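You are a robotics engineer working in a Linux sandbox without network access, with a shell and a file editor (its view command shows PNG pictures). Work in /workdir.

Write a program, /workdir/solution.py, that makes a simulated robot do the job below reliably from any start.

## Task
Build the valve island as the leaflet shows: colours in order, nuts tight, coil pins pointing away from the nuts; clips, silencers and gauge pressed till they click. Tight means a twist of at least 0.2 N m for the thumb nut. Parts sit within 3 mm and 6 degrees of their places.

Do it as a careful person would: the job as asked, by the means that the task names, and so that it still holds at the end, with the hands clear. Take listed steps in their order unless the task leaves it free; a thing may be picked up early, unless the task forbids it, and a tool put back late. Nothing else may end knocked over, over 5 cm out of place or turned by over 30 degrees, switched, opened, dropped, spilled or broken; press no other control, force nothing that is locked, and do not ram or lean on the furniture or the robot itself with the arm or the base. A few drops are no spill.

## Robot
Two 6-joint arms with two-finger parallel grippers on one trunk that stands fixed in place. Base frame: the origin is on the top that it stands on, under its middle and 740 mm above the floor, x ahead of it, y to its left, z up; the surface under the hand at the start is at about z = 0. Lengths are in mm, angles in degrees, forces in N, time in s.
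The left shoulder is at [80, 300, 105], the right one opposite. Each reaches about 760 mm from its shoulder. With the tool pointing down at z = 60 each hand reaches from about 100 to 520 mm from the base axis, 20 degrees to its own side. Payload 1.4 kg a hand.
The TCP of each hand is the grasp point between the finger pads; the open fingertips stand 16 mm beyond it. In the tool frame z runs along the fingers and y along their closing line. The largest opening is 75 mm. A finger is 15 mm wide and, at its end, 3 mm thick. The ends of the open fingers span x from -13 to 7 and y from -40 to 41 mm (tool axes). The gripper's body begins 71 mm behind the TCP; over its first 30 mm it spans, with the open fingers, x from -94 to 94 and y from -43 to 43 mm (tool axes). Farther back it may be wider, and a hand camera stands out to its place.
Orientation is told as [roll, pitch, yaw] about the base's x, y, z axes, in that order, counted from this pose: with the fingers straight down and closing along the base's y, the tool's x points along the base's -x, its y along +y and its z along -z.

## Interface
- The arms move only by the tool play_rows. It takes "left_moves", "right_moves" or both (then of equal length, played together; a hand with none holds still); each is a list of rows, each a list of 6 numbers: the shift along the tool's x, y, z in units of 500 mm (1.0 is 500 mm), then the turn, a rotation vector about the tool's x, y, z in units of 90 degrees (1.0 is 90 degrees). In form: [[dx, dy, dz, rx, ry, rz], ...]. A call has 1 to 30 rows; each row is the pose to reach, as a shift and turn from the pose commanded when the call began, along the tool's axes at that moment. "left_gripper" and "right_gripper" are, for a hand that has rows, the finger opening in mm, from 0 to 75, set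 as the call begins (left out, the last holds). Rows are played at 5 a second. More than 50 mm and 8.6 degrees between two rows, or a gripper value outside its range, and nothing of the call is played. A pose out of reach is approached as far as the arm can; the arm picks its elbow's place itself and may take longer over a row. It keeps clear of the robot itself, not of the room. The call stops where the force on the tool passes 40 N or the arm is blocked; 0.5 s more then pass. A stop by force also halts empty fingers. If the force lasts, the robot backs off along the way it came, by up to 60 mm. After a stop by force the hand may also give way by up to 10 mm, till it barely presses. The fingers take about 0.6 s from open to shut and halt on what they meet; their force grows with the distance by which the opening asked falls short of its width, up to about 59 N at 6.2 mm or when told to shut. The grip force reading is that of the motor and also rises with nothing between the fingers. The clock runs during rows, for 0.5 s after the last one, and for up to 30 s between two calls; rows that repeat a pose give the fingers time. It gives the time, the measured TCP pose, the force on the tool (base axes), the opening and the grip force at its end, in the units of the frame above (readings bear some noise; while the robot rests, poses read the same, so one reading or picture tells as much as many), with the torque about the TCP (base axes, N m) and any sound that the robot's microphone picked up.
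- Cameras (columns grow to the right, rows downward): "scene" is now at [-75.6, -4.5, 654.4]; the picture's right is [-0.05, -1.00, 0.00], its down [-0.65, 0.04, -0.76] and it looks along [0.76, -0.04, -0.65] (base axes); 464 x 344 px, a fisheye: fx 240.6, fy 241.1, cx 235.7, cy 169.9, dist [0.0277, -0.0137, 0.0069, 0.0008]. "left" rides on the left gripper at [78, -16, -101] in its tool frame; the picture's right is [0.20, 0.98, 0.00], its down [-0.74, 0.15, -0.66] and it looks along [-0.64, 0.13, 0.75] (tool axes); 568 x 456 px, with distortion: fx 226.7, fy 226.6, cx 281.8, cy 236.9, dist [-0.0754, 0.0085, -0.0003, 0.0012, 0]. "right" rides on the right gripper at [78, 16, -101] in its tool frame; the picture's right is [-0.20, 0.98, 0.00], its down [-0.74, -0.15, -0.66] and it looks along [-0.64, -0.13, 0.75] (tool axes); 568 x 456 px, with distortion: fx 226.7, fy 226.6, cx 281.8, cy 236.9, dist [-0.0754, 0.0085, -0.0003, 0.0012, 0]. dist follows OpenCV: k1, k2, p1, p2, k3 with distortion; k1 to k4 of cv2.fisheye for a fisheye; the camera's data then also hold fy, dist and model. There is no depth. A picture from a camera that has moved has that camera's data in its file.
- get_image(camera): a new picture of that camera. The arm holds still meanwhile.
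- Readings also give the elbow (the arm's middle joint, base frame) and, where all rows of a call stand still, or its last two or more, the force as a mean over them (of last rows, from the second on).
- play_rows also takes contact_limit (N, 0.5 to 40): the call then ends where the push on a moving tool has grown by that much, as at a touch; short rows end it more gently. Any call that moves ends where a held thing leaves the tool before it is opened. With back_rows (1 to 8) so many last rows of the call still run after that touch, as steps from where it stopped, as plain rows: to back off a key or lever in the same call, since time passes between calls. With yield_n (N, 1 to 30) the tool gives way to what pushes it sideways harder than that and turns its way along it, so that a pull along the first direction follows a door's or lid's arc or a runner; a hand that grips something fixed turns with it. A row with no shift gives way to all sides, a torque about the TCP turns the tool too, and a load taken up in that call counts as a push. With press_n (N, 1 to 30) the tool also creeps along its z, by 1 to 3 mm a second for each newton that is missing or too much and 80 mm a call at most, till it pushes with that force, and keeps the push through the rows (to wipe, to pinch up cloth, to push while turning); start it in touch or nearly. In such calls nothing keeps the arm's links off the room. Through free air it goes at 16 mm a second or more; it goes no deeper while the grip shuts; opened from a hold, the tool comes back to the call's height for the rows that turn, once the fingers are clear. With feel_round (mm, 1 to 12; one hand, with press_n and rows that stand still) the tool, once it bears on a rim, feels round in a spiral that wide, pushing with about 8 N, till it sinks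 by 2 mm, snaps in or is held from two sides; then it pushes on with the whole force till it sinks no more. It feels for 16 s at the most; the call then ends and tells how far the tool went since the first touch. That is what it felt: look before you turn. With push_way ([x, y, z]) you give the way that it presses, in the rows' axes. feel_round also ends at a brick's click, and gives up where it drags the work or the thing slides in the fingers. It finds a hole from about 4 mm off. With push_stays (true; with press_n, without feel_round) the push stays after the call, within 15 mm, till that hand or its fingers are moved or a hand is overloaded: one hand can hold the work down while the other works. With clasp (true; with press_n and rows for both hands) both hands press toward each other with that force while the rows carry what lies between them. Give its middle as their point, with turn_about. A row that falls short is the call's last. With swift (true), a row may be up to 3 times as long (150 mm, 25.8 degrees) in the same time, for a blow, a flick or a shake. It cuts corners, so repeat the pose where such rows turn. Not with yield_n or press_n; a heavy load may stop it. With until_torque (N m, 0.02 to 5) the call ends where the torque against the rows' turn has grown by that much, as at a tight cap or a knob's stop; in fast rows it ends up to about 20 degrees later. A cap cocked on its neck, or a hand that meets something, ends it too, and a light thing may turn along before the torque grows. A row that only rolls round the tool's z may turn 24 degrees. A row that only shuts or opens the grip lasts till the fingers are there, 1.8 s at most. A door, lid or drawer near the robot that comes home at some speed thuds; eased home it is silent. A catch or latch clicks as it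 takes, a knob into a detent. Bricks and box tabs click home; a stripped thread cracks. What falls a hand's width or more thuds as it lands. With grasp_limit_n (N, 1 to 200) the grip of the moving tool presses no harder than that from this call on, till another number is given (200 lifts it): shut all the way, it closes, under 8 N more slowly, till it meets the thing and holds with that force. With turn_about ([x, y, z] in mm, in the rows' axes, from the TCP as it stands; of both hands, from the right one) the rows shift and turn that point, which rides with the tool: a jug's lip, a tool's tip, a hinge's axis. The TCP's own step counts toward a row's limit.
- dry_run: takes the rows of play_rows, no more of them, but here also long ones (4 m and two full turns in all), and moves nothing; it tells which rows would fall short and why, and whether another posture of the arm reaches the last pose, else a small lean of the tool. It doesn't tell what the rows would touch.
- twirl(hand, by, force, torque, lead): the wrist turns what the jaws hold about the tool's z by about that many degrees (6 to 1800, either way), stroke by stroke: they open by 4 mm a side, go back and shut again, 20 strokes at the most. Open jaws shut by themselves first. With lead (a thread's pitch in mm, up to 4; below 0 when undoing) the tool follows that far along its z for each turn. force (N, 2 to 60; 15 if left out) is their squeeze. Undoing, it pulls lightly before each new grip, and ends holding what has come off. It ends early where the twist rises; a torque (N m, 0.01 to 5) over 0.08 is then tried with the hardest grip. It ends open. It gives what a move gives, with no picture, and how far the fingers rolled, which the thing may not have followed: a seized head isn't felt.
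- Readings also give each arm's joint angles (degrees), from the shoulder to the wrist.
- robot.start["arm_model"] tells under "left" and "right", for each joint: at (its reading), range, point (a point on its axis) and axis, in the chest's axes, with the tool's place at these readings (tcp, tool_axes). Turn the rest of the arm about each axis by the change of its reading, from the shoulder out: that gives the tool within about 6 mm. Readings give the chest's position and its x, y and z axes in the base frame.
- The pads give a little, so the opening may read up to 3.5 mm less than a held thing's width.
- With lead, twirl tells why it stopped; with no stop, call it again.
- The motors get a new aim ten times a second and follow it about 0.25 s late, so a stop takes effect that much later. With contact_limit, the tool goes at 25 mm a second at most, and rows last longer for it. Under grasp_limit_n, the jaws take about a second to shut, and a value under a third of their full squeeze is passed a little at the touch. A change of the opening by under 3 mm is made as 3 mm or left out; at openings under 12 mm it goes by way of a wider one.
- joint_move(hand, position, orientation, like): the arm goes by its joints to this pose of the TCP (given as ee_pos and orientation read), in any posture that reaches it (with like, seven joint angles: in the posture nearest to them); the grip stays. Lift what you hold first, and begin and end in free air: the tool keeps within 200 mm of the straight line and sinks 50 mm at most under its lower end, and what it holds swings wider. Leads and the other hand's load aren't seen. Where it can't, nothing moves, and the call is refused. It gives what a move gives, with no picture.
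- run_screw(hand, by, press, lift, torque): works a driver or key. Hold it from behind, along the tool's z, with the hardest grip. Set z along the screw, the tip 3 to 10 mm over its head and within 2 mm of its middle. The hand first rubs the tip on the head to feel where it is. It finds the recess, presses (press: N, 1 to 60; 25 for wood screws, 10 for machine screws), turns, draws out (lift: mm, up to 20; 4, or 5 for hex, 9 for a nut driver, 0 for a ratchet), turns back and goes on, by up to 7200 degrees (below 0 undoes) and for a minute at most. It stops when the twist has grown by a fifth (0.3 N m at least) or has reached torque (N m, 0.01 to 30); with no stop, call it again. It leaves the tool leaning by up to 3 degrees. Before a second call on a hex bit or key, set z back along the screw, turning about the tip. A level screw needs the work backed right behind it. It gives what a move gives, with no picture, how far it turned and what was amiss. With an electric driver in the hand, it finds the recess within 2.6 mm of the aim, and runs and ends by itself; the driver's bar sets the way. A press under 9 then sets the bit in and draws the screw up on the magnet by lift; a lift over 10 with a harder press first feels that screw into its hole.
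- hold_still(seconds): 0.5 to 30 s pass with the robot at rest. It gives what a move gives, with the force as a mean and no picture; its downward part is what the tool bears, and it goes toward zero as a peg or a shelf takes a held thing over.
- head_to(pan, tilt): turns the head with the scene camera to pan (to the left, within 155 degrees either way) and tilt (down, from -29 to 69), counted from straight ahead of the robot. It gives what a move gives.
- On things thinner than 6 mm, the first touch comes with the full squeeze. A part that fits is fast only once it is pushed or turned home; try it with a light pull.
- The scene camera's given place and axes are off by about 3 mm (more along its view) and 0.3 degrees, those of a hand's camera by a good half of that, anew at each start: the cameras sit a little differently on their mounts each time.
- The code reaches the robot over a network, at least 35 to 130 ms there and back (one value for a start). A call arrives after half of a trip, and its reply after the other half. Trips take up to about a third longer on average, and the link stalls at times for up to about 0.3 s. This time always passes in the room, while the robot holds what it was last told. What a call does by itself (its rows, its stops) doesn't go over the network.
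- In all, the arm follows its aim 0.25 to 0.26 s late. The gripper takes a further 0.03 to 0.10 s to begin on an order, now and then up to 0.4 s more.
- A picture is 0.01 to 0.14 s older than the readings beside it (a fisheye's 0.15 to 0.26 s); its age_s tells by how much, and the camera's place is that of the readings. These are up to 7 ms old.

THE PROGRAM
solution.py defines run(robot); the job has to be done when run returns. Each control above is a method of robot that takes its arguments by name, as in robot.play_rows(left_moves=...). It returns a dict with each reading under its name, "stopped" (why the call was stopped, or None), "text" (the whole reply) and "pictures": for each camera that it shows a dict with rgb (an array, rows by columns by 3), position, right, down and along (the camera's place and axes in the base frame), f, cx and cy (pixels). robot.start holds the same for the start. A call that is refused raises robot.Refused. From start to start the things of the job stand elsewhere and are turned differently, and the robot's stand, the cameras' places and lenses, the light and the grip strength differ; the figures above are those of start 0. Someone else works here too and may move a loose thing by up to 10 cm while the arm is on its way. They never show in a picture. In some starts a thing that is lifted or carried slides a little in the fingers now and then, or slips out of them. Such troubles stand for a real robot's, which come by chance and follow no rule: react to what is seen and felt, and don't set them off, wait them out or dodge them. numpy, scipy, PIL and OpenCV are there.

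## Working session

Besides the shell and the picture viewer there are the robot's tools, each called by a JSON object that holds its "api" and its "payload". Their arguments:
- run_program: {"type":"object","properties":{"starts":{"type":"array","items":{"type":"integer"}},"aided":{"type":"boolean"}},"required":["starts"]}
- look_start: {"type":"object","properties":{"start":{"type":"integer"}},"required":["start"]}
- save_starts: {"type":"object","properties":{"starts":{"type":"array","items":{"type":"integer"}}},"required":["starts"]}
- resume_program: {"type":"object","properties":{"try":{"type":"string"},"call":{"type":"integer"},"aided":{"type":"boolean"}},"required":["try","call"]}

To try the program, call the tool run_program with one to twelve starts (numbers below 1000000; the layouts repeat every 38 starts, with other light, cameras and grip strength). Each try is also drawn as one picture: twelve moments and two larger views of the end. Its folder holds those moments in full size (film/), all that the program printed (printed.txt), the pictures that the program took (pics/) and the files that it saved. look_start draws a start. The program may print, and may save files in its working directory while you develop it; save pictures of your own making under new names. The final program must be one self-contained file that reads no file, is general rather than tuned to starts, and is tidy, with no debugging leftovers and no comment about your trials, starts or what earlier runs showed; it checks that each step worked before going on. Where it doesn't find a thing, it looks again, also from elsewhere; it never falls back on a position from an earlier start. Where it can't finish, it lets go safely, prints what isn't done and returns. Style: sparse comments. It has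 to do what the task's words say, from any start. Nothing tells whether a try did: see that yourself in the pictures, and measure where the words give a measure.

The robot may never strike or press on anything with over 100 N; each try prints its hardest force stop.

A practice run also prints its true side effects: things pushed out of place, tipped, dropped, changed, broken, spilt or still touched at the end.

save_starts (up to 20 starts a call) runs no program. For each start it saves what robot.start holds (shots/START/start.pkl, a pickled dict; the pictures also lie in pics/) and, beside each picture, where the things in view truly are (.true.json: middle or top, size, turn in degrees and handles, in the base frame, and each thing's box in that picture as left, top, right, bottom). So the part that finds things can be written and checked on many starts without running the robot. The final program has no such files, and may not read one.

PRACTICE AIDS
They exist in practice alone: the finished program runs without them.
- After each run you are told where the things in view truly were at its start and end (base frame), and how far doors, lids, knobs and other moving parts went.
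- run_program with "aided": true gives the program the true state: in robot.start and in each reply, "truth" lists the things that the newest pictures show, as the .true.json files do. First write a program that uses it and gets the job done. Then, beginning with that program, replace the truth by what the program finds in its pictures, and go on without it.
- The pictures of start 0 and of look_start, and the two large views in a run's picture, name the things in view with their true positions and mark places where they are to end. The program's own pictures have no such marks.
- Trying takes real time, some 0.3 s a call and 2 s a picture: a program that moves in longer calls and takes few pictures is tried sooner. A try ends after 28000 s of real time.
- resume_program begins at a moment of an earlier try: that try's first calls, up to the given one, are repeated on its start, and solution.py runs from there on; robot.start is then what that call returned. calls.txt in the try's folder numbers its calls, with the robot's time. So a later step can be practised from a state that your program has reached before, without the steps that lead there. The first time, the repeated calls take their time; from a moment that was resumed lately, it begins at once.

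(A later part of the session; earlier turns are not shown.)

{"api": "run_program", "payload": {"starts": [114,116,117,121,124,126,131,132,133,140,142,144], "aided": false}}

```text
start 114: the program ran to its end; ended at 2788 s after 1061 calls; force stops 0; side effects: none; picture: runs/017_start114/film.png
truly, at the start (base frame, mm): blue pilot valve middle [151.0, -126.0, 35.0], turned -3.0 degrees; black valve coil middle [258.0, -623.0, 15.0], turned 164.0 degrees; silver pilot valve middle [447.0, -39.0, 35.0], turned -11.0 degrees; green valve coil middle [253.0, -469.0, 15.0], turned 168.0 degrees; red pilot valve middle [140.0, 8.0, 35.0], turned 110.0 degrees; green valve coil middle [176.0, -328.0, 15.0], turned -175.0 degrees; silver pilot valve middle [248.0, 130.0, 35.0], turned 33.0 degrees; black valve coil middle [215.0, -204.0, 15.0], turned -37.0 degrees; thumb nut middle [460.0, -173.0, 9.0], turned -77.0 degrees; thumb nut middle [371.0, 95.0, 9.0], turned 24.0 degrees; coil clip middle [91.0, -478.0, 7.0], turned -97.0 degrees; thumb nut middle [343.0, 157.0, 9.0], turned -2.0 degrees; coil clip middle [336.0, -479.0, 7.0], turned -22.0 degrees; thumb nut middle [458.0, 142.0, 9.0], turned 28.0 degrees; coil clip middle [259.0, -403.0, 7.0], turned 46.0 degrees; plug-in silencer middle [226.0, -266.0, 9.0], turned 170.0 degrees
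truly, at the end (base frame, mm): blue pilot valve middle [348.0, -125.0, 67.0], turned 0.0 degrees; black valve coil middle [377.0, -286.0, 77.0], turned 0.0 degrees; silver pilot valve middle [348.0, -287.0, 67.0], turned 0.0 degrees; green valve coil middle [377.0, -179.0, 77.0], turned 0.0 degrees; red pilot valve middle [348.0, -233.0, 67.0], turned 0.0 degrees; green valve coil middle [377.0, -233.0, 77.0], turned 0.0 degrees; silver pilot valve middle [348.0, -179.0, 67.0], turned 0.0 degrees; black valve coil middle [376.0, -125.0, 77.0], turned 0.0 degrees; thumb nut middle [324.0, -125.0, 71.0], turned -20.0 degrees; thumb nut middle [324.0, -179.0, 71.0], turned -169.0 degrees; coil clip middle [370.0, -179.0, 99.0], turned 15.0 degrees; thumb nut middle [324.0, -287.0, 71.0], turned -144.0 degrees; coil clip middle [370.0, -125.0, 99.0], turned 14.0 degrees; thumb nut middle [324.0, -233.0, 71.0], turned -118.0 degrees; plug-in silencer middle [376.0, -332.0, 58.0], turned 180.0 degrees; plug-in silencer middle [606.0, -512.0, 9.0], turned 160.0 degrees
Stopped: no silencer could be picked up. Not done: silencer in port 2, gauge in port 3.
done 17 troubles 11 calls 1062 real 5452 cpu 884

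start 116: the program ran to its end; ended at 1801 s after 738 calls; force stops 0; side effects: none; picture: runs/017_start116/film.png
truly, at the start (base frame, mm): blue pilot valve middle [141.0, 606.0, 35.0], turned -52.0 degrees; black valve coil middle [230.0, 98.0, 15.0], turned 82.0 degrees; silver pilot valve middle [178.0, 220.0, 35.0], turned 31.0 degrees; green valve coil middle [320.0, -41.0, 15.0], turned 155.0 degrees; red pilot valve middle [378.0, 428.0, 35.0], turned 65.0 degrees; green valve coil middle [239.0, -69.0, 15.0], turned -112.0 degrees; silver pilot valve middle [82.0, 425.0, 35.0], turned -7.0 degrees; black valve coil middle [340.0, -117.0, 15.0], turned 111.0 degrees; coil clip middle [151.0, -80.0, 7.0], turned 46.0 degrees; thumb nut middle [310.0, 515.0, 9.0], turned -162.0 degrees; coil clip middle [133.0, -138.0, 7.0], turned 131.0 degrees; thumb nut middle [481.0, 246.0, 9.0], turned 85.0 degrees; coil clip middle [281.0, -128.0, 7.0], turned 53.0 degrees; thumb nut middle [562.0, 635.0, 9.0], turned 11.0 degrees; coil clip middle [433.0, 65.0, 7.0], turned 167.0 degrees; plug-in silencer middle [554.0, -143.0, 9.0], turned -15.0 degrees
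truly, at the end (base frame, mm): blue pilot valve middle [348.0, 275.0, 67.0], turned 0.0 degrees; black valve coil middle [376.0, 113.0, 77.0], turned 0.0 degrees; silver pilot valve middle [348.0, 221.0, 67.0], turned 0.0 degrees; green valve coil middle [377.0, 167.0, 77.0], turned 0.0 degrees; red pilot valve middle [348.0, 167.0, 67.0], turned 0.0 degrees; green valve coil middle [377.0, 221.0, 77.0], turned 0.0 degrees; silver pilot valve middle [348.0, 113.0, 67.0], turned 0.0 degrees; black valve coil middle [377.0, 275.0, 77.0], turned 0.0 degrees; thumb nut middle [324.0, 275.0, 71.0], turned 9.0 degrees; thumb nut middle [324.0, 221.0, 71.0], turned 143.0 degrees; coil clip middle [370.0, 113.0, 99.0], turned -98.0 degrees; thumb nut middle [324.0, 167.0, 71.0], turned 179.0 degrees; thumb nut middle [324.0, 113.0, 71.0], turned -57.0 degrees; plug-in silencer middle [320.0, 68.0, 58.0], turned -137.0 degrees; plug-in silencer middle [376.0, 68.0, 58.0], turned -148.0 degrees; pressure gauge middle [348.0, 33.0, 56.0], turned 168.0 degrees
done 19 troubles 1 calls 739 real 3621 cpu 253

start 117: the program ran to its end; ended at 2388 s after 971 calls; force stops 0; side effects: none; picture: runs/017_start117/film.png
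truly, at the start (base frame, mm): blue pilot valve middle [632.0, 239.0, 35.0], turned 69.0 degrees; black valve coil middle [412.0, -425.0, 15.0], turned -110.0 degrees; silver pilot valve middle [136.0, 136.0, 35.0], turned 68.0 degrees; green valve coil middle [204.0, -276.0, 15.0], turned -49.0 degrees; red pilot valve middle [125.0, -11.0, 35.0], turned -15.0 degrees; green valve coil middle [467.0, 41.0, 15.0], turned -136.0 degrees; silver pilot valve middle [182.0, 352.0, 35.0], turned 104.0 degrees; black valve coil middle [476.0, -164.0, 15.0], turned 33.0 degrees; thumb nut middle [250.0, 175.0, 9.0], turned 170.0 degrees; thumb nut middle [438.0, 305.0, 9.0], turned -91.0 degrees; coil clip middle [378.0, -305.0, 7.0], turned 33.0 degrees; thumb nut middle [343.0, 263.0, 9.0], turned 2.0 degrees; thumb nut middle [267.0, 294.0, 9.0], turned 128.0 degrees; coil clip middle [489.0, -102.0, 7.0], turned -90.0 degrees; plug-in silencer middle [324.0, -373.0, 9.0], turned -77.0 degrees; plug-in silencer middle [406.0, -218.0, 9.0], turned 93.0 degrees
truly, at the end (base frame, mm): blue pilot valve middle [348.0, 75.0, 67.0], turned 0.0 degrees; black valve coil middle [377.0, -87.0, 77.0], turned 0.0 degrees; silver pilot valve middle [348.0, 21.0, 67.0], turned 0.0 degrees; green valve coil middle [377.0, 21.0, 77.0], turned 0.0 degrees; red pilot valve middle [348.0, -33.0, 67.0], turned 0.0 degrees; green valve coil middle [377.0, -33.0, 77.0], turned 0.0 degrees; silver pilot valve middle [348.0, -87.0, 67.0], turned 0.0 degrees; black valve coil middle [377.0, 75.0, 77.0], turned 0.0 degrees; thumb nut middle [324.0, 75.0, 71.0], turned -170.0 degrees; thumb nut middle [324.0, -33.0, 71.0], turned 79.0 degrees; coil clip middle [370.0, 75.0, 99.0],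 turned 85.0 degrees; thumb nut middle [324.0, -87.0, 71.0], turned 18.0 degrees; thumb nut middle [324.0, 21.0, 71.0], turned 77.0 degrees; coil clip middle [370.0, -33.0, 99.0], turned -130.0 degrees; plug-in silencer middle [376.0, -132.0, 58.0], turned -163.0 degrees; plug-in silencer middle [320.0, -132.0, 58.0], turned 174.0 degrees
done 19 troubles 3 calls 972 real 4381 cpu 414

start 121: the program ran to its end; ended at 1893 s after 786 calls; force stops 0; side effects: none; picture: runs/017_start121/film.png
truly, at the start (base frame, mm): blue pilot valve middle [340.0, 233.0, 35.0], turned 74.0 degrees; black valve coil middle [373.0, -426.0, 15.0], turned -34.0 degrees; silver pilot valve middle [463.0, 62.0, 35.0], turned 176.0 degrees; green valve coil middle [155.0, -319.0, 15.0], turned -107.0 degrees; red pilot valve middle [169.0, 105.0, 35.0], turned 135.0 degrees; green valve coil middle [459.0, -52.0, 15.0], turned 148.0 degrees; silver pilot valve middle [623.0, 309.0, 35.0], turned 27.0 degrees; black valve coil middle [212.0, -58.0, 15.0], turned -61.0 degrees; thumb nut middle [240.0, 306.0, 9.0], turned 21.0 degrees; coil clip middle [263.0, -81.0, 7.0], turned 80.0 degrees; thumb nut middle [326.0, 156.0, 9.0], turned -80.0 degrees; coil clip middle [309.0, -473.0, 7.0], turned -140.0 degrees; thumb nut middle [291.0, 424.0, 9.0], turned 104.0 degrees; coil clip middle [261.0, -191.0, 7.0], turned 148.0 degrees; thumb nut middle [433.0, 296.0, 9.0], turned 136.0 degrees; coil clip middle [391.0, -483.0, 7.0], turned 16.0 degrees
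truly, at the end (base frame, mm): blue pilot valve middle [347.0, 74.0, 67.0], turned -1.0 degrees; black valve coil middle [374.0, -88.0, 77.0], turned -1.0 degrees; silver pilot valve middle [345.0, -87.0, 67.0], turned -1.0 degrees; green valve coil middle [375.0, -34.0, 77.0], turned -1.0 degrees; red pilot valve middle [346.0, -33.0, 67.0], turned -1.0 degrees; green valve coil middle [375.0, 20.0, 77.0], turned -1.0 degrees; silver pilot valve middle [347.0, 21.0, 67.0], turned -1.0 degrees; black valve coil middle [376.0, 74.0, 77.0], turned -1.0 degrees; thumb nut middle [322.0, -33.0, 71.0], turned 148.0 degrees; coil clip middle [369.0, 74.0, 99.0], turned 111.0 degrees; thumb nut middle [324.0, 75.0, 71.0], turned -101.0 degrees; coil clip middle [369.0, 20.0, 99.0], turned -55.0 degrees; thumb nut middle [321.0, -87.0, 71.0], turned -136.0 degrees; coil clip middle [367.0, -88.0, 99.0], turned 152.0 degrees; thumb nut middle [323.0, 21.0, 71.0], turned 118.0 degrees; coil clip middle [368.0, -34.0, 99.0], turned 51.0 degrees
done 19 troubles 0 calls 787 real 3647 cpu 220

start 124: the program ran to its end; ended at 2005 s after 777 calls; force stops 0; side effects: none; picture: runs/017_start124/film.png
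truly, at the start (base frame, mm): blue pilot valve middle [462.0, 192.0, 35.0], turned -55.0 degrees; black valve coil middle [221.0, 172.0, 15.0], turned 58.0 degrees; silver pilot valve middle [233.0, 255.0, 35.0], turned 117.0 degrees; green valve coil middle [323.0, -232.0, 15.0], turned -72.0 degrees; red pilot valve middle [61.0, 123.0, 35.0], turned -166.0 degrees; green valve coil middle [234.0, 59.0, 15.0], turned 117.0 degrees; silver pilot valve middle [445.0, 435.0, 35.0], turned 25.0 degrees; black valve coil middle [151.0, -5.0, 15.0], turned 96.0 degrees; thumb nut middle [328.0, 555.0, 9.0], turned 60.0 degrees; coil clip middle [193.0, -195.0, 7.0], turned -66.0 degrees; coil clip middle [256.0, -167.0, 7.0], turned -23.0 degrees; thumb nut middle [221.0, 353.0, 9.0], turned 98.0 degrees; coil clip middle [619.0, -340.0, 7.0], turned -144.0 degrees; thumb nut middle [369.0, 275.0, 9.0], turned 42.0 degrees; coil clip middle [159.0, -281.0, 7.0], turned -98.0 degrees; plug-in silencer middle [511.0, -190.0, 9.0], turned 54.0 degrees
truly, at the end (base frame, mm): blue pilot valve middle [348.0, 175.0, 67.0], turned 0.0 degrees; black valve coil middle [377.0, 175.0, 77.0], turned 0.0 degrees; silver pilot valve middle [348.0, 13.0, 67.0], turned 0.0 degrees; green valve coil middle [377.0, 121.0, 77.0], turned 0.0 degrees; red pilot valve middle [348.0, 67.0, 67.0], turned 0.0 degrees; green valve coil middle [377.0, 67.0, 77.0], turned 0.0 degrees; silver pilot valve middle [348.0, 121.0, 67.0], turned 0.0 degrees; black valve coil middle [377.0, 12.0, 77.0], turned 0.0 degrees; thumb nut middle [324.0, 13.0, 71.0], turned -59.0 degrees; coil clip middle [370.0, 121.0, 99.0], turned 4.0 degrees; thumb nut middle [324.0, 175.0, 71.0], turned -43.0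 degrees; coil clip middle [370.0, 175.0, 99.0], turned 38.0 degrees; thumb nut middle [324.0, 121.0, 71.0], turned 18.0 degrees; coil clip middle [370.0, 67.0, 99.0], turned -91.0 degrees; thumb nut middle [324.0, 67.0, 71.0], turned 20.0 degrees; coil clip middle [370.0, 13.0, 99.0], turned 103.0 degrees
done 19 troubles 2 calls 778 real 3758 cpu 324

start 126: the program ran to its end; ended at 2099 s after 885 calls; force stops 0; side effects: none; picture: runs/017_start126/film.png
truly, at the start (base frame, mm): blue pilot valve middle [171.0, -217.0, 35.0], turned 133.0 degrees; black valve coil middle [191.0, -442.0, 15.0], turned -168.0 degrees; silver pilot valve middle [286.0, 303.0, 35.0], turned -164.0 degrees; green valve coil middle [118.0, -531.0, 15.0], turned 101.0 degrees; red pilot valve middle [48.0, -112.0, 35.0], turned 85.0 degrees; green valve coil middle [428.0, -309.0, 15.0], turned -42.0 degrees; silver pilot valve middle [411.0, 97.0, 35.0], turned 11.0 degrees; black valve coil middle [165.0, -660.0, 15.0], turned 159.0 degrees; thumb nut middle [224.0, 222.0, 9.0], turned 39.0 degrees; coil clip middle [133.0, -387.0, 7.0], turned 152.0 degrees; thumb nut middle [236.0, 54.0, 9.0], turned -19.0 degrees; coil clip middle [467.0, -600.0, 7.0], turned -98.0 degrees; thumb nut middle [336.0, 124.0, 9.0], turned -78.0 degrees; coil clip middle [207.0, -348.0, 7.0], turned -63.0 degrees; thumb nut middle [324.0, 26.0, 9.0], turned -157.0 degrees; coil clip middle [4.0, -355.0, 7.0], turned -169.0 degrees
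truly, at the end (base frame, mm): blue pilot valve middle [298.0, -75.0, 67.0], turned 0.0 degrees; black valve coil middle [327.0, -75.0, 77.0], turned 0.0 degrees; silver pilot valve middle [298.0, -237.0, 67.0], turned 0.0 degrees; green valve coil middle [327.0, -183.0, 77.0], turned 0.0 degrees; red pilot valve middle [298.0, -183.0, 67.0], turned 0.0 degrees; green valve coil middle [327.0, -129.0, 77.0], turned 0.0 degrees; silver pilot valve middle [298.0, -129.0, 67.0], turned 0.0 degrees; black valve coil middle [327.0, -237.0, 77.0], turned 0.0 degrees; thumb nut middle [274.0, -237.0, 71.0], turned -147.0 degrees; coil clip middle [320.0, -183.0, 99.0], turned 129.0 degrees; thumb nut middle [274.0, -129.0, 71.0], turned 164.0 degrees; coil clip middle [320.0, -129.0, 99.0], turned -59.0 degrees; thumb nut middle [274.0, -183.0, 71.0], turned 143.0 degrees; coil clip middle [320.0, -75.0, 99.0], turned 5.0 degrees; thumb nut middle [274.0, -75.0, 71.0], turned 30.0 degrees; coil clip middle [4.0, -355.0, 7.0], turned -169.0 degrees
Stopped: no clip could be picked up. Not done: clip on station 4, silencer in port 1, silencer in port 2, gauge in port 3.
done 15 troubles 10 calls 886 real 3902 cpu 379

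start 131: the program ran to its end; ended at 2030 s after 798 calls; force stops 0; side effects: none; picture: runs/017_start131/film.png
truly, at the start (base frame, mm): blue pilot valve middle [409.0, 304.0, 35.0], turned 150.0 degrees; black valve coil middle [230.0, -64.0, 15.0], turned 136.0 degrees; silver pilot valve middle [479.0, 17.0, 35.0], turned 116.0 degrees; green valve coil middle [249.0, -319.0, 15.0], turned 54.0 degrees; red pilot valve middle [189.0, 131.0, 35.0], turned -174.0 degrees; green valve coil middle [332.0, -158.0, 15.0], turned 173.0 degrees; silver pilot valve middle [452.0, 151.0, 35.0], turned 118.0 degrees; black valve coil middle [120.0, -16.0, 15.0], turned 116.0 degrees; thumb nut middle [255.0, 250.0, 9.0], turned -57.0 degrees; coil clip middle [179.0, -192.0, 7.0], turned -81.0 degrees; thumb nut middle [265.0, 389.0, 9.0], turned 86.0 degrees; coil clip middle [390.0, -214.0, 7.0], turned -6.0 degrees; coil clip middle [154.0, -315.0, 7.0], turned 162.0 degrees; thumb nut middle [178.0, 225.0, 9.0], turned -10.0 degrees; coil clip middle [300.0, -261.0, 7.0], turned 163.0 degrees; plug-in silencer middle [257.0, -6.0, 9.0], turned 73.0 degrees
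truly, at the end (base frame, mm): blue pilot valve middle [348.0, 175.0, 67.0], turned 0.0 degrees; black valve coil middle [377.0, 175.0, 77.0], turned 0.0 degrees; silver pilot valve middle [348.0, 121.0, 67.0], turned 0.0 degrees; green valve coil middle [377.0, 67.0, 77.0], turned 0.0 degrees; red pilot valve middle [348.0, 67.0, 67.0], turned 0.0 degrees; green valve coil middle [377.0, 121.0, 77.0], turned -1.0 degrees; silver pilot valve middle [348.0, 13.0, 67.0], turned 0.0 degrees; black valve coil middle [376.0, 13.0, 77.0], turned 0.0 degrees; thumb nut middle [324.0, 121.0, 71.0], turned -102.0 degrees; coil clip middle [370.0, 175.0, 99.0], turned -13.0 degrees; thumb nut middle [324.0, 175.0, 71.0], turned 40.0 degrees; thumb nut middle [324.0, 13.0, 71.0], turned 81.0 degrees; thumb nut middle [324.0, 67.0, 71.0], turned -50.0 degrees; coil clip middle [370.0, 13.0, 99.0], turned -155.0 degrees; plug-in silencer middle [320.0, -32.0, 58.0], turned -148.0 degrees; plug-in silencer middle [376.0, -32.0, 58.0], turned -146.0 degrees
done 19 troubles 1 calls 799 real 3846 cpu 304

start 132: the program ran to its end; ended at 1879 s after 744 calls; force stops 0; side effects: none; picture: runs/017_start132/film.png
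truly, at the start (base frame, mm): blue pilot valve middle [226.0, -82.0, 35.0], turned 143.0 degrees; black valve coil middle [115.0, -492.0, 15.0], turned -67.0 degrees; silver pilot valve middle [347.0, -4.0, 35.0], turned -77.0 degrees; green valve coil middle [284.0, -680.0, 15.0], turned -76.0 degrees; red pilot valve middle [466.0, -220.0, 35.0], turned -151.0 degrees; green valve coil middle [193.0, -183.0, 15.0], turned 174.0 degrees; silver pilot valve middle [151.0, 138.0, 35.0], turned 126.0 degrees; black valve coil middle [209.0, -276.0, 15.0], turned 31.0 degrees; thumb nut middle [357.0, 100.0, 9.0], turned -34.0 degrees; coil clip middle [328.0, -468.0, 7.0], turned 18.0 degrees; thumb nut middle [469.0, -142.0, 9.0], turned 46.0 degrees; coil clip middle [133.0, -316.0, 7.0], turned -54.0 degrees; thumb nut middle [293.0, 55.0, 9.0], turned -85.0 degrees; coil clip middle [214.0, -466.0, 7.0], turned 140.0 degrees; thumb nut middle [249.0, 101.0, 9.0], turned 104.0 degrees; coil clip middle [240.0, -398.0, 7.0], turned -7.0 degrees
truly, at the end (base frame, mm): blue pilot valve middle [348.0, -125.0, 67.0], turned 0.0 degrees; black valve coil middle [377.0, -125.0, 77.0], turned 0.0 degrees; silver pilot valve middle [348.0, -287.0, 67.0], turned 0.0 degrees; green valve coil middle [376.0, -233.0, 77.0], turned 0.0 degrees; red pilot valve middle [348.0, -233.0, 67.0], turned 0.0 degrees; green valve coil middle [377.0, -179.0, 77.0], turned 0.0 degrees; silver pilot valve middle [348.0, -179.0, 67.0], turned 0.0 degrees; black valve coil middle [377.0, -287.0, 77.0], turned 0.0 degrees; thumb nut middle [324.0, -287.0, 71.0], turned 135.0 degrees; coil clip middle [370.0, -125.0, 99.0], turned 56.0 degrees; thumb nut middle [324.0, -125.0, 71.0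], turned 104.0 degrees; thumb nut middle [324.0, -233.0, 71.0], turned 78.0 degrees; thumb nut middle [324.0, -179.0, 71.0], turned -82.0 degrees; pressure gauge middle [491.0, -316.0, 22.0], turned 98.0 degrees; yellow air tube middle [238.0, 455.0, 26.0]; yellow elbow middle [366.0, 455.0, 26.0], turned 90.0 degrees
Stopped: the right arm fell short. Not done: clip on station 4, silencer in port 1, silencer in port 2, gauge in port 3.
done 15 troubles 9 calls 745 real 3642 cpu 349

start 133: the program ran to its end; ended at 3262 s after 1339 calls; force stops 0; side effects: none; picture: runs/017_start133/film.png
truly, at the start (base frame, mm): blue pilot valve middle [120.0, -159.0, 35.0], turned -34.0 degrees; black valve coil middle [276.0, -445.0, 15.0], turned 14.0 degrees; silver pilot valve middle [186.0, -302.0, 35.0], turned -57.0 degrees; green valve coil middle [405.0, -644.0, 15.0], turned -72.0 degrees; red pilot valve middle [549.0, -19.0, 35.0], turned 130.0 degrees; green valve coil middle [361.0, -451.0, 15.0], turned -76.0 degrees; silver pilot valve middle [239.0, 111.0, 35.0], turned 161.0 degrees; black valve coil middle [394.0, -550.0, 15.0], turned -33.0 degrees; thumb nut middle [345.0, -25.0, 9.0], turned 116.0 degrees; thumb nut middle [460.0, 229.0, 9.0], turned -173.0 degrees; coil clip middle [460.0, -327.0, 7.0], turned 8.0 degrees; thumb nut middle [90.0, -9.0, 9.0], turned 149.0 degrees; coil clip middle [223.0, -518.0, 7.0], turned -157.0 degrees; thumb nut middle [232.0, -73.0, 9.0], turned -99.0 degrees; coil clip middle [608.0, -585.0, 7.0], turned -17.0 degrees; plug-in silencer middle [304.0, -519.0, 9.0], turned -108.0 degrees
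truly, at the end (base frame, mm): blue pilot valve middle [348.0, -125.0, 67.0], turned 0.0 degrees; black valve coil middle [377.0, -125.0, 77.0], turned 0.0 degrees; silver pilot valve middle [348.0, -287.0, 67.0], turned 0.0 degrees; green valve coil middle [377.0, -233.0, 77.0], turned 0.0 degrees; red pilot valve middle [348.0, -233.0, 67.0], turned 0.0 degrees; green valve coil middle [377.0, -179.0, 77.0], turned 0.0 degrees; silver pilot valve middle [348.0, -179.0, 67.0], turned 0.0 degrees; black valve coil middle [377.0, -287.0, 77.0], turned 1.0 degrees; thumb nut middle [324.0, -179.0, 71.0], turned -42.0 degrees; thumb nut middle [324.0, -233.0, 71.0], turned 54.0 degrees; coil clip middle [370.0, -179.0, 99.0], turned -13.0 degrees; thumb nut middle [324.0, -287.0, 71.0], turned -22.0 degrees; coil clip middle [370.0, -125.0, 99.0], turned -109.0 degrees; thumb nut middle [324.0, -125.0, 71.0], turned -172.0 degrees; coil clip middle [370.0, -233.0, 99.0], turned 4.0 degrees; plug-in silencer middle [320.0, -332.0, 58.0], turned 118.0 degrees
done 19 troubles 5 calls 1340 real 5832 cpu 820

start 140: the program ran to its end; ended at 2519 s after 1036 calls; force stops 0; side effects: none; picture: runs/017_start140/film.png
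truly, at the start (base frame, mm): blue pilot valve middle [454.0, -114.0, 35.0], turned 54.0 degrees; black valve coil middle [259.0, -491.0, 15.0], turned -8.0 degrees; silver pilot valve middle [298.0, 18.0, 35.0], turned 84.0 degrees; green valve coil middle [81.0, -456.0, 15.0], turned -94.0 degrees; red pilot valve middle [97.0, -88.0, 35.0], turned -155.0 degrees; green valve coil middle [435.0, -367.0, 15.0], turned 163.0 degrees; silver pilot valve middle [212.0, 168.0, 35.0], turned 19.0 degrees; black valve coil middle [225.0, -198.0, 15.0], turned -35.0 degrees; thumb nut middle [416.0, 8.0, 9.0], turned 5.0 degrees; thumb nut middle [403.0, 100.0, 9.0], turned -139.0 degrees; coil clip middle [224.0, -301.0, 7.0], turned -115.0 degrees; thumb nut middle [172.0, 12.0, 9.0], turned -58.0 degrees; coil clip middle [335.0, -676.0, 7.0], turned 3.0 degrees; thumb nut middle [559.0, 57.0, 9.0], turned 98.0 degrees; coil clip middle [164.0, -660.0, 7.0], turned -165.0 degrees; plug-in silencer middle [480.0, -196.0, 9.0], turned 85.0 degrees
truly, at the end (base frame, mm): blue pilot valve middle [348.0, -125.0, 67.0], turned 0.0 degrees; black valve coil middle [377.0, -125.0, 77.0], turned 0.0 degrees; silver pilot valve middle [347.0, -179.0, 67.0], turned 0.0 degrees; green valve coil middle [377.0, -233.0, 77.0], turned 0.0 degrees; red pilot valve middle [348.0, -233.0, 67.0], turned 0.0 degrees; green valve coil middle [377.0, -179.0, 77.0], turned 0.0 degrees; silver pilot valve middle [347.0, -287.0, 67.0], turned 0.0 degrees; black valve coil middle [376.0, -287.0, 77.0], turned 0.0 degrees; thumb nut middle [324.0, -179.0, 71.0], turned 54.0 degrees; coil clip middle [370.0, -125.0, 99.0], turned -119.0 degrees; thumb nut middle [323.0, -233.0, 71.0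], turned 76.0 degrees; thumb nut middle [324.0, -125.0, 71.0], turned -159.0 degrees; thumb nut middle [323.0, -287.0, 71.0], turned -14.0 degrees; coil clip middle [369.0, -179.0, 99.0], turned -93.0 degrees; plug-in silencer middle [375.0, -332.0, 58.0], turned -160.0 degrees; plug-in silencer middle [319.0, -332.0, 58.0], turned -177.0 degrees
done 19 troubles 4 calls 1037 real 4538 cpu 447

start 142: the program ran to its end; ended at 2065 s after 897 calls; force stops 0; side effects: none; picture: runs/017_start142/film.png
truly, at the start (base frame, mm): blue pilot valve middle [427.0, -13.0, 35.0], turned -119.0 degrees; black valve coil middle [170.0, -286.0, 15.0], turned 148.0 degrees; silver pilot valve middle [209.0, 146.0, 35.0], turned 179.0 degrees; green valve coil middle [146.0, -622.0, 15.0], turned 124.0 degrees; red pilot valve middle [314.0, 37.0, 35.0], turned -112.0 degrees; green valve coil middle [512.0, -494.0, 15.0], turned 87.0 degrees; silver pilot valve middle [126.0, 4.0, 35.0], turned -45.0 degrees; black valve coil middle [468.0, -358.0, 15.0], turned -77.0 degrees; thumb nut middle [434.0, -135.0, 9.0], turned -130.0 degrees; coil clip middle [394.0, -463.0, 7.0], turned 10.0 degrees; thumb nut middle [204.0, -51.0, 9.0], turned -91.0 degrees; coil clip middle [150.0, -385.0, 7.0], turned -94.0 degrees; thumb nut middle [213.0, -169.0, 9.0], turned 141.0 degrees; thumb nut middle [429.0, 91.0, 9.0], turned -130.0 degrees; coil clip middle [403.0, -630.0, 7.0], turned 87.0 degrees; plug-in silencer middle [645.0, -497.0, 9.0], turned 129.0 degrees
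truly, at the end (base frame, mm): blue pilot valve middle [348.0, -125.0, 67.0], turned 0.0 degrees; black valve coil middle [377.0, -125.0, 77.0], turned 0.0 degrees; silver pilot valve middle [348.0, -179.0, 67.0], turned 0.0 degrees; green valve coil middle [377.0, -179.0, 77.0], turned 0.0 degrees; red pilot valve middle [348.0, -233.0, 67.0], turned 0.0 degrees; green valve coil middle [376.0, -233.0, 77.0], turned 0.0 degrees; silver pilot valve middle [348.0, -287.0, 67.0], turned 0.0 degrees; black valve coil middle [377.0, -287.0, 77.0], turned 0.0 degrees; thumb nut middle [324.0, -233.0, 71.0], turned -96.0 degrees; coil clip middle [370.0, -125.0, 99.0], turned 39.0 degrees; thumb nut middle [324.0, -125.0, 71.0], turned 179.0 degrees; coil clip middle [370.0, -233.0, 99.0], turned 163.0 degrees; thumb nut middle [324.0, -179.0, 71.0], turned 103.0 degrees; thumb nut middle [324.0, -287.0, 71.0], turned 112.0 degrees; coil clip middle [370.0, -179.0, 99.0], turned 128.0 degrees; plug-in silencer middle [320.0, -332.0, 59.0], turned -164.0 degrees
Stopped: the silencer in port 2 could not be gripped again. Not done: silencer in port 2, gauge in port 3.
done 17 troubles 10 calls 898 real 4196 cpu 297

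start 144: the program ran to its end; ended at 1951 s after 833 calls; force stops 0; side effects: none; picture: runs/017_start144/film.png
truly, at the start (base frame, mm): blue pilot valve middle [454.0, -52.0, 35.0], turned 118.0 degrees; black valve coil middle [612.0, -413.0, 15.0], turned -45.0 degrees; silver pilot valve middle [103.0, -96.0, 35.0], turned -32.0 degrees; green valve coil middle [533.0, -459.0, 15.0], turned 151.0 degrees; red pilot valve middle [202.0, 172.0, 35.0], turned 36.0 degrees; green valve coil middle [217.0, -221.0, 15.0], turned -8.0 degrees; silver pilot valve middle [320.0, 215.0, 35.0], turned -103.0 degrees; black valve coil middle [320.0, -424.0, 15.0], turned -123.0 degrees; thumb nut middle [463.0, 24.0, 9.0], turned -112.0 degrees; coil clip middle [142.0, -300.0, 7.0], turned 21.0 degrees; thumb nut middle [187.0, -56.0, 9.0], turned -123.0 degrees; coil clip middle [279.0, -336.0, 7.0], turned -57.0 degrees; thumb nut middle [611.0, 157.0, 9.0], turned 137.0 degrees; coil clip middle [199.0, -334.0, 7.0], turned -29.0 degrees; thumb nut middle [339.0, 303.0, 9.0], turned -7.0 degrees; coil clip middle [393.0, -343.0, 7.0], turned -115.0 degrees
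truly, at the end (base frame, mm): blue pilot valve middle [348.0, -25.0, 67.0], turned 0.0 degrees; black valve coil middle [376.0, -187.0, 77.0], turned 0.0 degrees; silver pilot valve middle [347.0, -187.0, 67.0], turned 0.0 degrees; green valve coil middle [376.0, -134.0, 77.0], turned 0.0 degrees; red pilot valve middle [347.0, -133.0, 67.0], turned 0.0 degrees; green valve coil middle [376.0, -79.0, 77.0], turned 0.0 degrees; silver pilot valve middle [347.0, -79.0, 67.0], turned 0.0 degrees; black valve coil middle [377.0, -26.0, 77.0], turned 0.0 degrees; thumb nut middle [323.0, -187.0, 71.0], turned -56.0 degrees; thumb nut middle [324.0, -25.0, 71.0], turned 146.0 degrees; coil clip middle [370.0, -25.0, 99.0], turned -14.0 degrees; thumb nut middle [323.0, -133.0, 71.0], turned -33.0 degrees; coil clip middle [369.0, -133.0, 99.0], turned 37.0 degrees; thumb nut middle [324.0, -79.0, 71.0], turned 26.0 degrees; coil clip middle [369.0, -79.0, 99.0], turned -56.0 degrees; plug-in silencer middle [375.0, -232.0, 58.0], turned 179.0 degrees
done 19 troubles 1 calls 834 real 3753 cpu 261
```

```bash
cd /workdir; for s in 114 116 117 121 124 126 131 132 133 140 142 144; do echo "--- $s"; grep -n "TROUBLE\|ODD\|CRASH\|REFUSED" runs/017_start$s/trace.txt | cut -c1-170; done
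```

```text
--- 114
141:1408 #537 TROUBLE no green coil could be picked up fetch
166:1575 #604 TROUBLE no green coil could be picked up fetch
296:2231 #894 TROUBLE no silencer could be picked up fetch
321:2320 #920 TROUBLE no silencer could be picked up fetch
346:2417 #946 TROUBLE no silencer could be picked up fetch
371:2501 #972 TROUBLE no silencer could be picked up fetch
396:2593 #998 TROUBLE no silencer could be picked up fetch
421:2684 #1024 TROUBLE no silencer could be picked up fetch
428:2709 #1034 TROUBLE the silencer in port 2 could not be gripped again take_again
453:2783 #1060 TROUBLE no silencer could be picked up fetch
454:2783 #1060 TROUBLE no silencer could be picked up mount
--- 116
41:269 #114 TROUBLE the left arm fell short heed<play<follow<grasp
--- 117
49:377 #153 TROUBLE stopped in row 4 (left hand): the held thing left the tool;  heed<play<follow<rise<pick<take<fetch
79:547 #221 TROUBLE stopped in row 10 (left hand): the held thing left the tool; heed<play<follow<travel<enter
170:1469 #550 TROUBLE no thumb nut could be picked up fetch
--- 121
--- 124
53:460 #149 TROUBLE no silver valve could be picked up fetch
60:481 #157 TROUBLE no free way for the right arm route<travel<grasp
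--- 126
180:1590 #634 TROUBLE the right arm fell short heed<play<follow<travel<grasp
213:1703 #694 TROUBLE no clip could be picked up fetch
231:1757 #721 TROUBLE no clip could be picked up fetch
248:1808 #748 TROUBLE no clip could be picked up fetch
265:1860 #775 TROUBLE no clip could be picked up fetch
281:1908 #802 TROUBLE no clip could be picked up fetch
301:1980 #837 TROUBLE no clip could be picked up fetch
313:2035 #855 TROUBLE the right arm fell short heed<play<follow<travel<travel<shove
330:2093 #884 TROUBLE no clip could be picked up fetch
331:2093 #884 TROUBLE no clip could be picked up mount
--- 131
97:1039 #374 TROUBLE stopped in row 6 (left hand): the held thing left the tool;  heed<play<follow<travel<enter
--- 132
192:1588 #650 TROUBLE the right arm fell short heed<play<follow<travel<shove
203:1632 #663 TROUBLE the right arm fell short heed<play<follow<travel<shove
214:1671 #676 TROUBLE the right arm fell short heed<play<follow<travel<shove
225:1710 #689 TROUBLE the right arm fell short heed<play<follow<travel<shove
236:1750 #702 TROUBLE the right arm fell short heed<play<follow<travel<shove
247:1792 #715 TROUBLE the right arm fell short heed<play<follow<travel<shove
258:1833 #728 TROUBLE the right arm fell short heed<play<follow<travel<shove
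269:1873 #741 TROUBLE the right arm fell short heed<play<follow<travel<shove
270:1873 #741 TROUBLE the right arm fell short mount
--- 133
33:258 #100 TROUBLE stopped in row 4 (left hand): the held thing left the tool;  heed<play<follow<rise<pick<take<fetch
113:1080 #414 TROUBLE stopped in row 1 (right hand): the held thing left the tool; heed<play<follow<travel<enter
170:1430 #560 TROUBLE stopped in row 7 (right hand): the held thing left the tool; heed<play<follow<travel<enter
221:1870 #740 TROUBLE no black coil could be picked up fetch
273:2471 #982 TROUBLE no black coil could be picked up fetch
--- 140
28:212 #79 TROUBLE stopped in row 4 (right hand): the held thing left the tool; heed<play<follow<rise<pick<take<fetch
102:977 #363 TROUBLE stopped in row 1 (left hand): the held thing left the tool;  heed<play<follow<travel<lay_down
278:2023 #832 TROUBLE no gauge could be picked up fetch
306:2260 #920 TROUBLE no gauge could be picked up fetch
--- 142
240:1765 #744 TROUBLE the silencer in port 1 could not be gripped again take_again
277:1937 #826 TROUBLE the silencer in port 2 could not be gripped again take_again
284:1954 #836 TROUBLE the silencer in port 2 could not be gripped again take_again
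291:1972 #846 TROUBLE the silencer in port 2 could not be gripped again take_again
298:1990 #856 TROUBLE the silencer in port 2 could not be gripped again take_again
305:2010 #866 TROUBLE the silencer in port 2 could not be gripped again take_again
312:2027 #876 TROUBLE the silencer in port 2 could not be gripped again take_again
319:2044 #886 TROUBLE the silencer in port 2 could not be gripped again take_again
326:2062 #896 TROUBLE the silencer in port 2 could not be gripped again take_again
327:2062 #896 TROUBLE the silencer in port 2 could not be gripped again mount
--- 144
67:533 #203 TROUBLE the hand has no room to turn the thumb nut on station 2 sweep
```

```bash
cd /workdir && awk '/== 15 /{p=1} p' runs/017_start132/trace.txt | cut -c1-200 | head -80; echo; awk '/== 17 /{p=1} p' runs/017_start142/trace.txt | cut -c1-200 | head -90
```

```text
1571 #647 == 15 clip on station 4
1574 #649  inspect right clip [133.6 -318.5] ['clip r0 0.88']
1574 #649  +shove right
1588 #650   > right hand : row 29 (row 29: the arm would meet the robot's body; short by 16.0 
1588 #650 TROUBLE the right arm fell short heed<play<follow<travel<shove
1588 #650  +recover 
1592 #652  jump right
1594 #653  +relocate 
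1596 #656  +look_on clip
1603 #658  on 0.80 None
1606 #660  on 0.74 None
1606 #660   fallen clip None
1617 #662  inspect right clip [132.4 -317.2] ['clip r0 0.83']
1617 #662  +shove right
1632 #663   > right hand : row 29 (row 29: the arm would meet the robot's body; short by 17.0 
1632 #663 TROUBLE the right arm fell short heed<play<follow<travel<shove
1632 #663  +recover 
1635 #665  jump right
1637 #666  +relocate 
1639 #669  +look_on clip
1646 #671  on 0.81 None
1649 #673  on 0.74 None
1649 #673   fallen clip None
1658 #675  inspect right clip [133.3 -319.3] ['clip r0 0.84']
1658 #675  +shove right
1671 #676   > right hand : row 29 (row 29: the arm would meet the robot's body; short by 17.0 
1671 #676 TROUBLE the right arm fell short heed<play<follow<travel<shove
1671 #676  +recover 
1675 #678  jump right
1677 #679  +relocate 
1679 #682  +look_on clip
1685 #684  on 0.80 None
1688 #686  on 0.74 None
1688 #686   fallen clip None
1697 #688  inspect right clip [133.3 -319.6] ['clip r0 0.82']
1697 #688  +shove right
1710 #689   > right hand : row 29 (row 29: the arm would meet the robot's body; short by 18.0 
1710 #689 TROUBLE the right arm fell short heed<play<follow<travel<shove
1710 #689  +recover 
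1714 #691  jump right
1716 #692  +relocate 
1718 #695  +look_on clip
1724 #697  on 0.81 None
1727 #699  on 0.75 None
1727 #699   fallen clip None
1737 #701  inspect right clip [133.2 -319.2] ['clip r0 0.82']
1737 #701  +shove right
1750 #702   > right hand : row 29 (row 29: the arm would meet the robot's body; short by 17.0 
1750 #702 TROUBLE the right arm fell short heed<play<follow<travel<shove
1750 #702  +recover 
1754 #704  jump right
1756 #705  +relocate 
1758 #708  +look_on clip
1765 #710  on 0.81 None
1769 #712  on 0.75 None
1769 #712   fallen clip None
1778 #714  inspect right clip [133.3 -319.6] ['clip r0 0.83']
1778 #714  +shove right
1792 #715   > right hand : row 29 (row 29: the arm would meet the robot's body; short by 17.0 
1792 #715 TROUBLE the right arm fell short heed<play<follow<travel<shove
1792 #715  +recover 
1795 #717  jump right
1797 #718  +relocate 
1799 #721  +look_on clip
1806 #723  on 0.80 None
1809 #725  on 0.75 None
1809 #725   fallen clip None
1819 #727  inspect right clip [133.4 -319.6] ['clip r0 0.81']
1819 #727  +shove right
1833 #728   > right hand : row 29 (row 29: the arm would meet the robot's body; short by 17.0 
1833 #728 TROUBLE the right arm fell short heed<play<follow<travel<shove
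1833 #728  +recover 
1836 #730  jump right
1838 #731  +relocate 
1840 #734  +look_on clip
1847 #736  on 0.81 None
1850 #738  on 0.75 None
1850 #738   fallen clip None
1859 #740  inspect right clip [133.7 -320.0] ['clip r0 0.83']
1859 #740  +shove right

1805 #767 == 17 silencer in port 2
1811 #769  inspect right silencer [639.1 -505.2] ['silencer r0 0.63']
1832 #775  grasp ok right lean -45 w 15.4 17.6 51.6 ROUGH fit 0.67 [3.1 -1.7 4.1] off [0.1 -0.0 0.6]
1848 #782  laid [276.5 -475.0] 0
1852 #785   fallen silencer None
1852 #785   fallen silencer None
1852 #785  inspect right silencer [300.0 -475.0] ['silencer r0 0.72']
1865 #789  grasp ok right lean 25 w 15.7 17.6 39.6  fit 0.81 [0.9 -2.4 -1.1] off [2.0 -0.0 0.3]
1867 #790  enter right lean -65 33.6
1874 #793   m 0.72 0.68 [-4.2 -0.2 33.8] was [-3.4 0.3 33.0] slid [-1.2 1.5 -0.1]
1878 #795   m 0.72 0.68 [0.1 0.6 18.6] was [-1.8 -1.1 17.7] slid [0.2 -0.3 2.4]
1885 #798   feel 3 [7.7 -0.5 12.3]
1890 #799   felt [1.5 -0.3 12.5]
1890 #800   m 0.74 0.73 [2.6 0.1 13.7] was [1.5 -0.3 12.5] slid [0.3 -0.5 0.2]
1892 #802   m 0.73 0.70 [-1.7 -0.1 27.5] was [0.6 -0.5 28.3] slid [-0.6 1.0 -1.2]
1896 #804   m 0.74 0.72 [-3.6 -0.4 16.5] was [-4.0 0.1 16.4] slid [0.0 -0.1 1.1]
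1903 #807   feel 3 [7.2 -1.3 12.4]
1908 #808   felt [2.6 0.2 11.1]
1908 #809   m 0.74 0.69 [2.8 0.8 12.2] was [2.6 0.2 11.1] slid [0.3 -0.4 -1.0]
1910 #811   m 0.72 0.70 [-0.8 1.5 26.4] was [0.7 0.8 27.1] slid [-0.2 0.4 -0.5]
1914 #813   m 0.73 0.71 [-2.9 -0.7 17.3] was [-3.6 -0.6 17.1] slid [0.2 -0.4 0.3]
1921 #817   m 0.73 0.69 [3.0 1.1 7.3] was [2.9 1.6 6.3] slid [-0.2 0.4 0.0]
1927 #821  on 0.71 [0.9 0.3 1.6 0.4 -0.1 0.0]
1927 #821  +take_again silencer
1937 #826  grasp FAIL right lean -10 w 39.7 17.6 39.6  fit 0.57 [0.3 -0.7 -0.3] off 
1937 #826 TROUBLE the silencer in port 2 could not be gripped again take_again
1937 #826  +recover 
1939 #827  +relocate 
1941 #830  +look_on silencer
1948 #832  on 0.73 [0.4 -0.2 1.7 0.8 -0.2 0.0]
1948 #832  +take_again silencer
1954 #836  grasp FAIL right lean -10 w 39.7 17.6 39.6  fit 0.59 [0.0 -0.1 -0.2] off 
1954 #836 TROUBLE the silencer in port 2 could not be gripped again take_again
1954 #836  +recover 
1957 #837  +relocate 
1959 #840  +look_on silencer
1965 #842  on 0.73 [0.4 -0.4 1.7 0.5 -0.3 0.0]
1965 #842  +take_again silencer
1972 #846  grasp FAIL right lean -10 w 39.7 17.6 39.6  fit 0.57 [0.0 0.9 -0.3] off 
1972 #846 TROUBLE the silencer in port 2 could not be gripped again take_again
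1972 #846  +recover 
1975 #847  +relocate 
1977 #850  +look_on silencer
1983 #852  on 0.72 [0.4 -0.3 1.7 0.3 -0.4 0.0]
1983 #852  +take_again silencer
1990 #856  grasp FAIL right lean -10 w 39.7 17.6 39.6  fit 0.62 [-0.4 0.4 -0.2] off 
1990 #856 TROUBLE the silencer in port 2 could not be gripped again take_again
1990 #856  +recover 
1993 #857  +relocate 
1995 #860  +look_on silencer
2003 #862  on 0.73 [0.4 -0.3 1.6 0.4 -0.4 0.0]
2003 #862  +take_again silencer
2010 #866  grasp FAIL right lean -10 w 39.7 17.6 39.6  fit 0.59 [-0.2 0.4 -0.2] off 
2010 #866 TROUBLE the silencer in port 2 could not be gripped again take_again
2010 #866  +recover 
2012 #867  +relocate 
2014 #870  +look_on silencer
2021 #872  on 0.73 [0.4 -0.4 1.8 0.6 -0.4 0.0]
2021 #872  +take_again silencer
2027 #876  grasp FAIL right lean -10 w 39.7 17.6 39.6  fit 0.55 [-0.0 1.0 -0.2] off 
2027 #876 TROUBLE the silencer in port 2 could not be gripped again take_again
2027 #876  +recover 
2030 #877  +relocate 
2032 #880  +look_on silencer
2038 #882  on 0.74 [0.4 -0.2 1.7 0.6 -0.3 0.0]
2038 #882  +take_again silencer
2044 #886  grasp FAIL right lean -10 w 39.7 17.6 39.6  fit 0.56 [0.3 1.2 -0.3] off 
2044 #886 TROUBLE the silencer in port 2 could not be gripped again take_again
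2044 #886  +recover 
2047 #887  +relocate 
2049 #890  +look_on silencer
2055 #892  on 0.74 [0.4 -0.3 1.8 0.7 -0.2 0.0]
2055 #892  +take_again silencer
2062 #896  grasp FAIL right lean -10 w 39.7 17.6 39.6  fit 0.57 [-0.2 0.5 -0.2] off 
2062 #896 TROUBLE the silencer in port 2 could not be gripped again take_again
2062 #896 TROUBLE the silencer in port 2 could not be gripped again mount
```

```bash
cd /workdir && echo 114; awk '/== 17 /{p=1} p' runs/017_start114/trace.txt | cut -c1-200 | head -60; echo 114b; sed -n 118,170p runs/017_start114/trace.txt | cut -c1-160
```

```text
114
2158 #874 == 17 silencer in port 2
2168 #876  inspect right silencer [471.3 -449.9] []
2181 #878  inspect right silencer [597.1 -515.3] ['silencer r0 0.65']
2181 #878  +shove right
2188 #880  inspect right silencer [602.8 -508.8] ['silencer r0 0.70']
2188 #880  +shove right
2193 #882  inspect right silencer [603.6 -507.4] ['silencer r0 0.71']
2193 #882  +shove right
2200 #884  inspect right silencer [604.8 -509.6] ['silencer r0 0.66']
2200 #884  +shove right
2206 #886  inspect right silencer [600.6 -509.9] ['silencer r0 0.73']
2206 #886  +shove right
2211 #888  inspect right silencer [601.6 -511.1] ['silencer r0 0.71']
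2211 #888  +shove right
2217 #890  inspect right silencer [602.2 -511.0] ['silencer r0 0.69']
2217 #890  +shove right
2224 #892  inspect right silencer [602.6 -508.5] ['silencer r0 0.68']
2224 #892  +shove right
2231 #894  inspect right silencer [603.3 -506.9] ['silencer r0 0.69']
2231 #894 TROUBLE no silencer could be picked up fetch
2231 #894  +recover 
2236 #895  +relocate 
2238 #898  +look_on silencer
2245 #900  on 0.84 None
2249 #902  on 0.79 None
2249 #902   fallen silencer None
2249 #902  +shove right
2265 #904  inspect right silencer [604.6 -508.3] ['silencer r0 0.64']
2265 #904  +shove right
2273 #906  inspect right silencer [601.0 -512.0] ['silencer r0 0.72']
2273 #906  +shove right
2277 #908  inspect right silencer [604.9 -507.9] ['silencer r0 0.71']
2277 #908  +shove right
2284 #910  inspect right silencer [604.0 -509.0] ['silencer r0 0.70']
2284 #910  +shove right
2291 #912  inspect right silencer [602.1 -510.5] ['silencer r0 0.75']
2291 #912  +shove right
2298 #914  inspect right silencer [604.0 -510.8] ['silencer r0 0.71']
2298 #914  +shove right
2304 #916  inspect right silencer [602.4 -510.4] ['silencer r0 0.71']
2304 #916  +shove right
2312 #918  inspect right silencer [604.4 -509.5] ['silencer r0 0.70']
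2312 #918  +shove right
2320 #920  inspect right silencer [602.7 -510.1] ['silencer r0 0.73']
2320 #920 TROUBLE no silencer could be picked up fetch
2320 #920  +recover 
2325 #921  +relocate 
2327 #924  +look_on silencer
2335 #926  on 0.84 None
2339 #928  on 0.80 None
2339 #928   fallen silencer None
2339 #928  +shove right
2358 #930  inspect right silencer [604.2 -508.9] ['silencer r0 0.70']
2358 #930  +shove right
2366 #932  inspect right silencer [601.7 -512.2] ['silencer r0 0.73']
2366 #932  +shove right
2373 #934  inspect right silencer [604.8 -507.4] ['silencer r0 0.68']
2373 #934  +shove right
2380 #936  inspect right silencer [604.8 -509.1] ['silencer r0 0.69']
2380 #936  +shove right
114b
1223 #466   m 0.84 0.85 [-0.1 -0.4 26.3] was [-0.7 0.9 26.8] slid [0.1 -0.1 0.2]
1227 #468   lowered [-0.5 -0.6 -0.9]
1230 #471  on 0.83 [-0.2 -0.2 0.2 0.1 -0.6 0.0]
1230 #471 DONE green coil on station 2 cpu 146
1230 #471 == 10 green coil on station 3
1236 #473  inspect right green coil [173.1 -331.2] []
1236 #473  +search green coil
1268 #483  inspect right green coil [174.7 -327.3] ['green coil r0 0.77']
1274 #485  grasp FAIL right lean 35 w 66.4 44.2 66.2  fit 0.41 [-0.1 0.2 1.2] off 
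1276 #487  inspect right green coil [172.9 -329.2] []
1276 #487  +search green coil
1306 #497  inspect right green coil [174.9 -327.4] ['green coil r0 0.24']
1314 #499  grasp FAIL right lean 35 w 66.4 44.2 66.2  fit 0.46 [-1.0 -0.1 1.5] off 
1316 #501  inspect right green coil [172.1 -329.1] []
1316 #501  +search green coil
1346 #511  inspect right green coil [174.7 -327.3] ['green coil r0 0.75']
1352 #513  grasp FAIL right lean 35 w 66.4 44.2 66.2  fit 0.43 [-0.0 0.0 1.4] off 
1354 #515  inspect right green coil [173.3 -328.8] []
1354 #515  +search green coil
1380 #525  inspect right green coil [174.6 -327.5] ['green coil r0 0.77']
1386 #527  grasp FAIL right lean 35 w 66.4 44.2 66.2  fit 0.44 [0.1 0.5 1.4] off 
1387 #529  inspect right green coil [173.5 -328.5] []
1387 #529  +search green coil
1408 #537 TROUBLE no green coil could be picked up fetch
1408 #537  +recover 
1408 #537  +relocate 
1412 #540  +look_on green coil
1418 #542  on 0.84 None
1422 #544  on 0.78 None
1422 #544   fallen green coil None
1434 #546  inspect right green coil [174.7 -327.2] ['green coil r0 0.76']
1440 #548  grasp FAIL right lean 35 w 66.4 44.2 66.2  fit 0.42 [-0.6 -0.7 1.5] off 
1442 #550  inspect right green coil [172.9 -329.7] []
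1442 #550  +search green coil
1467 #560  inspect right green coil [174.7 -327.6] ['green coil r0 0.75']
1473 #562  grasp FAIL right lean 35 w 66.4 44.2 66.2  fit 0.45 [-0.1 0.7 1.5] off 
1475 #564  inspect right green coil [173.2 -328.4] []
1475 #564  +search green coil
1501 #574  inspect right green coil [174.8 -327.5] ['green coil r0 0.74']
1506 #576  grasp FAIL right lean 35 w 66.4 44.2 66.2  fit 0.44 [-0.0 0.6 1.1] off 
1508 #578  inspect right green coil [173.2 -328.6] []
1508 #578  +search green coil
1536 #588  inspect right green coil [175.0 -327.5] ['green coil r0 0.75']
1542 #590  grasp FAIL right lean 35 w 66.4 44.2 66.2  fit 0.42 [0.0 0.6 1.2] off 
1544 #592  inspect right green coil [173.2 -328.7] []
1544 #592  +search green coil
1570 #602  inspect right green coil [174.8 -327.4] ['green coil r0 0.75']
1575 #604  grasp FAIL right lean 35 w 66.4 44.2 66.2  fit 0.42 [-0.0 0.5 1.4] off 
1575 #604 TROUBLE no green coil could be picked up fetch
1575 #604  +recover 
1580 #605  +relocate 
1582 #608  +look_on green coil
1588 #610  on 0.84 None
```

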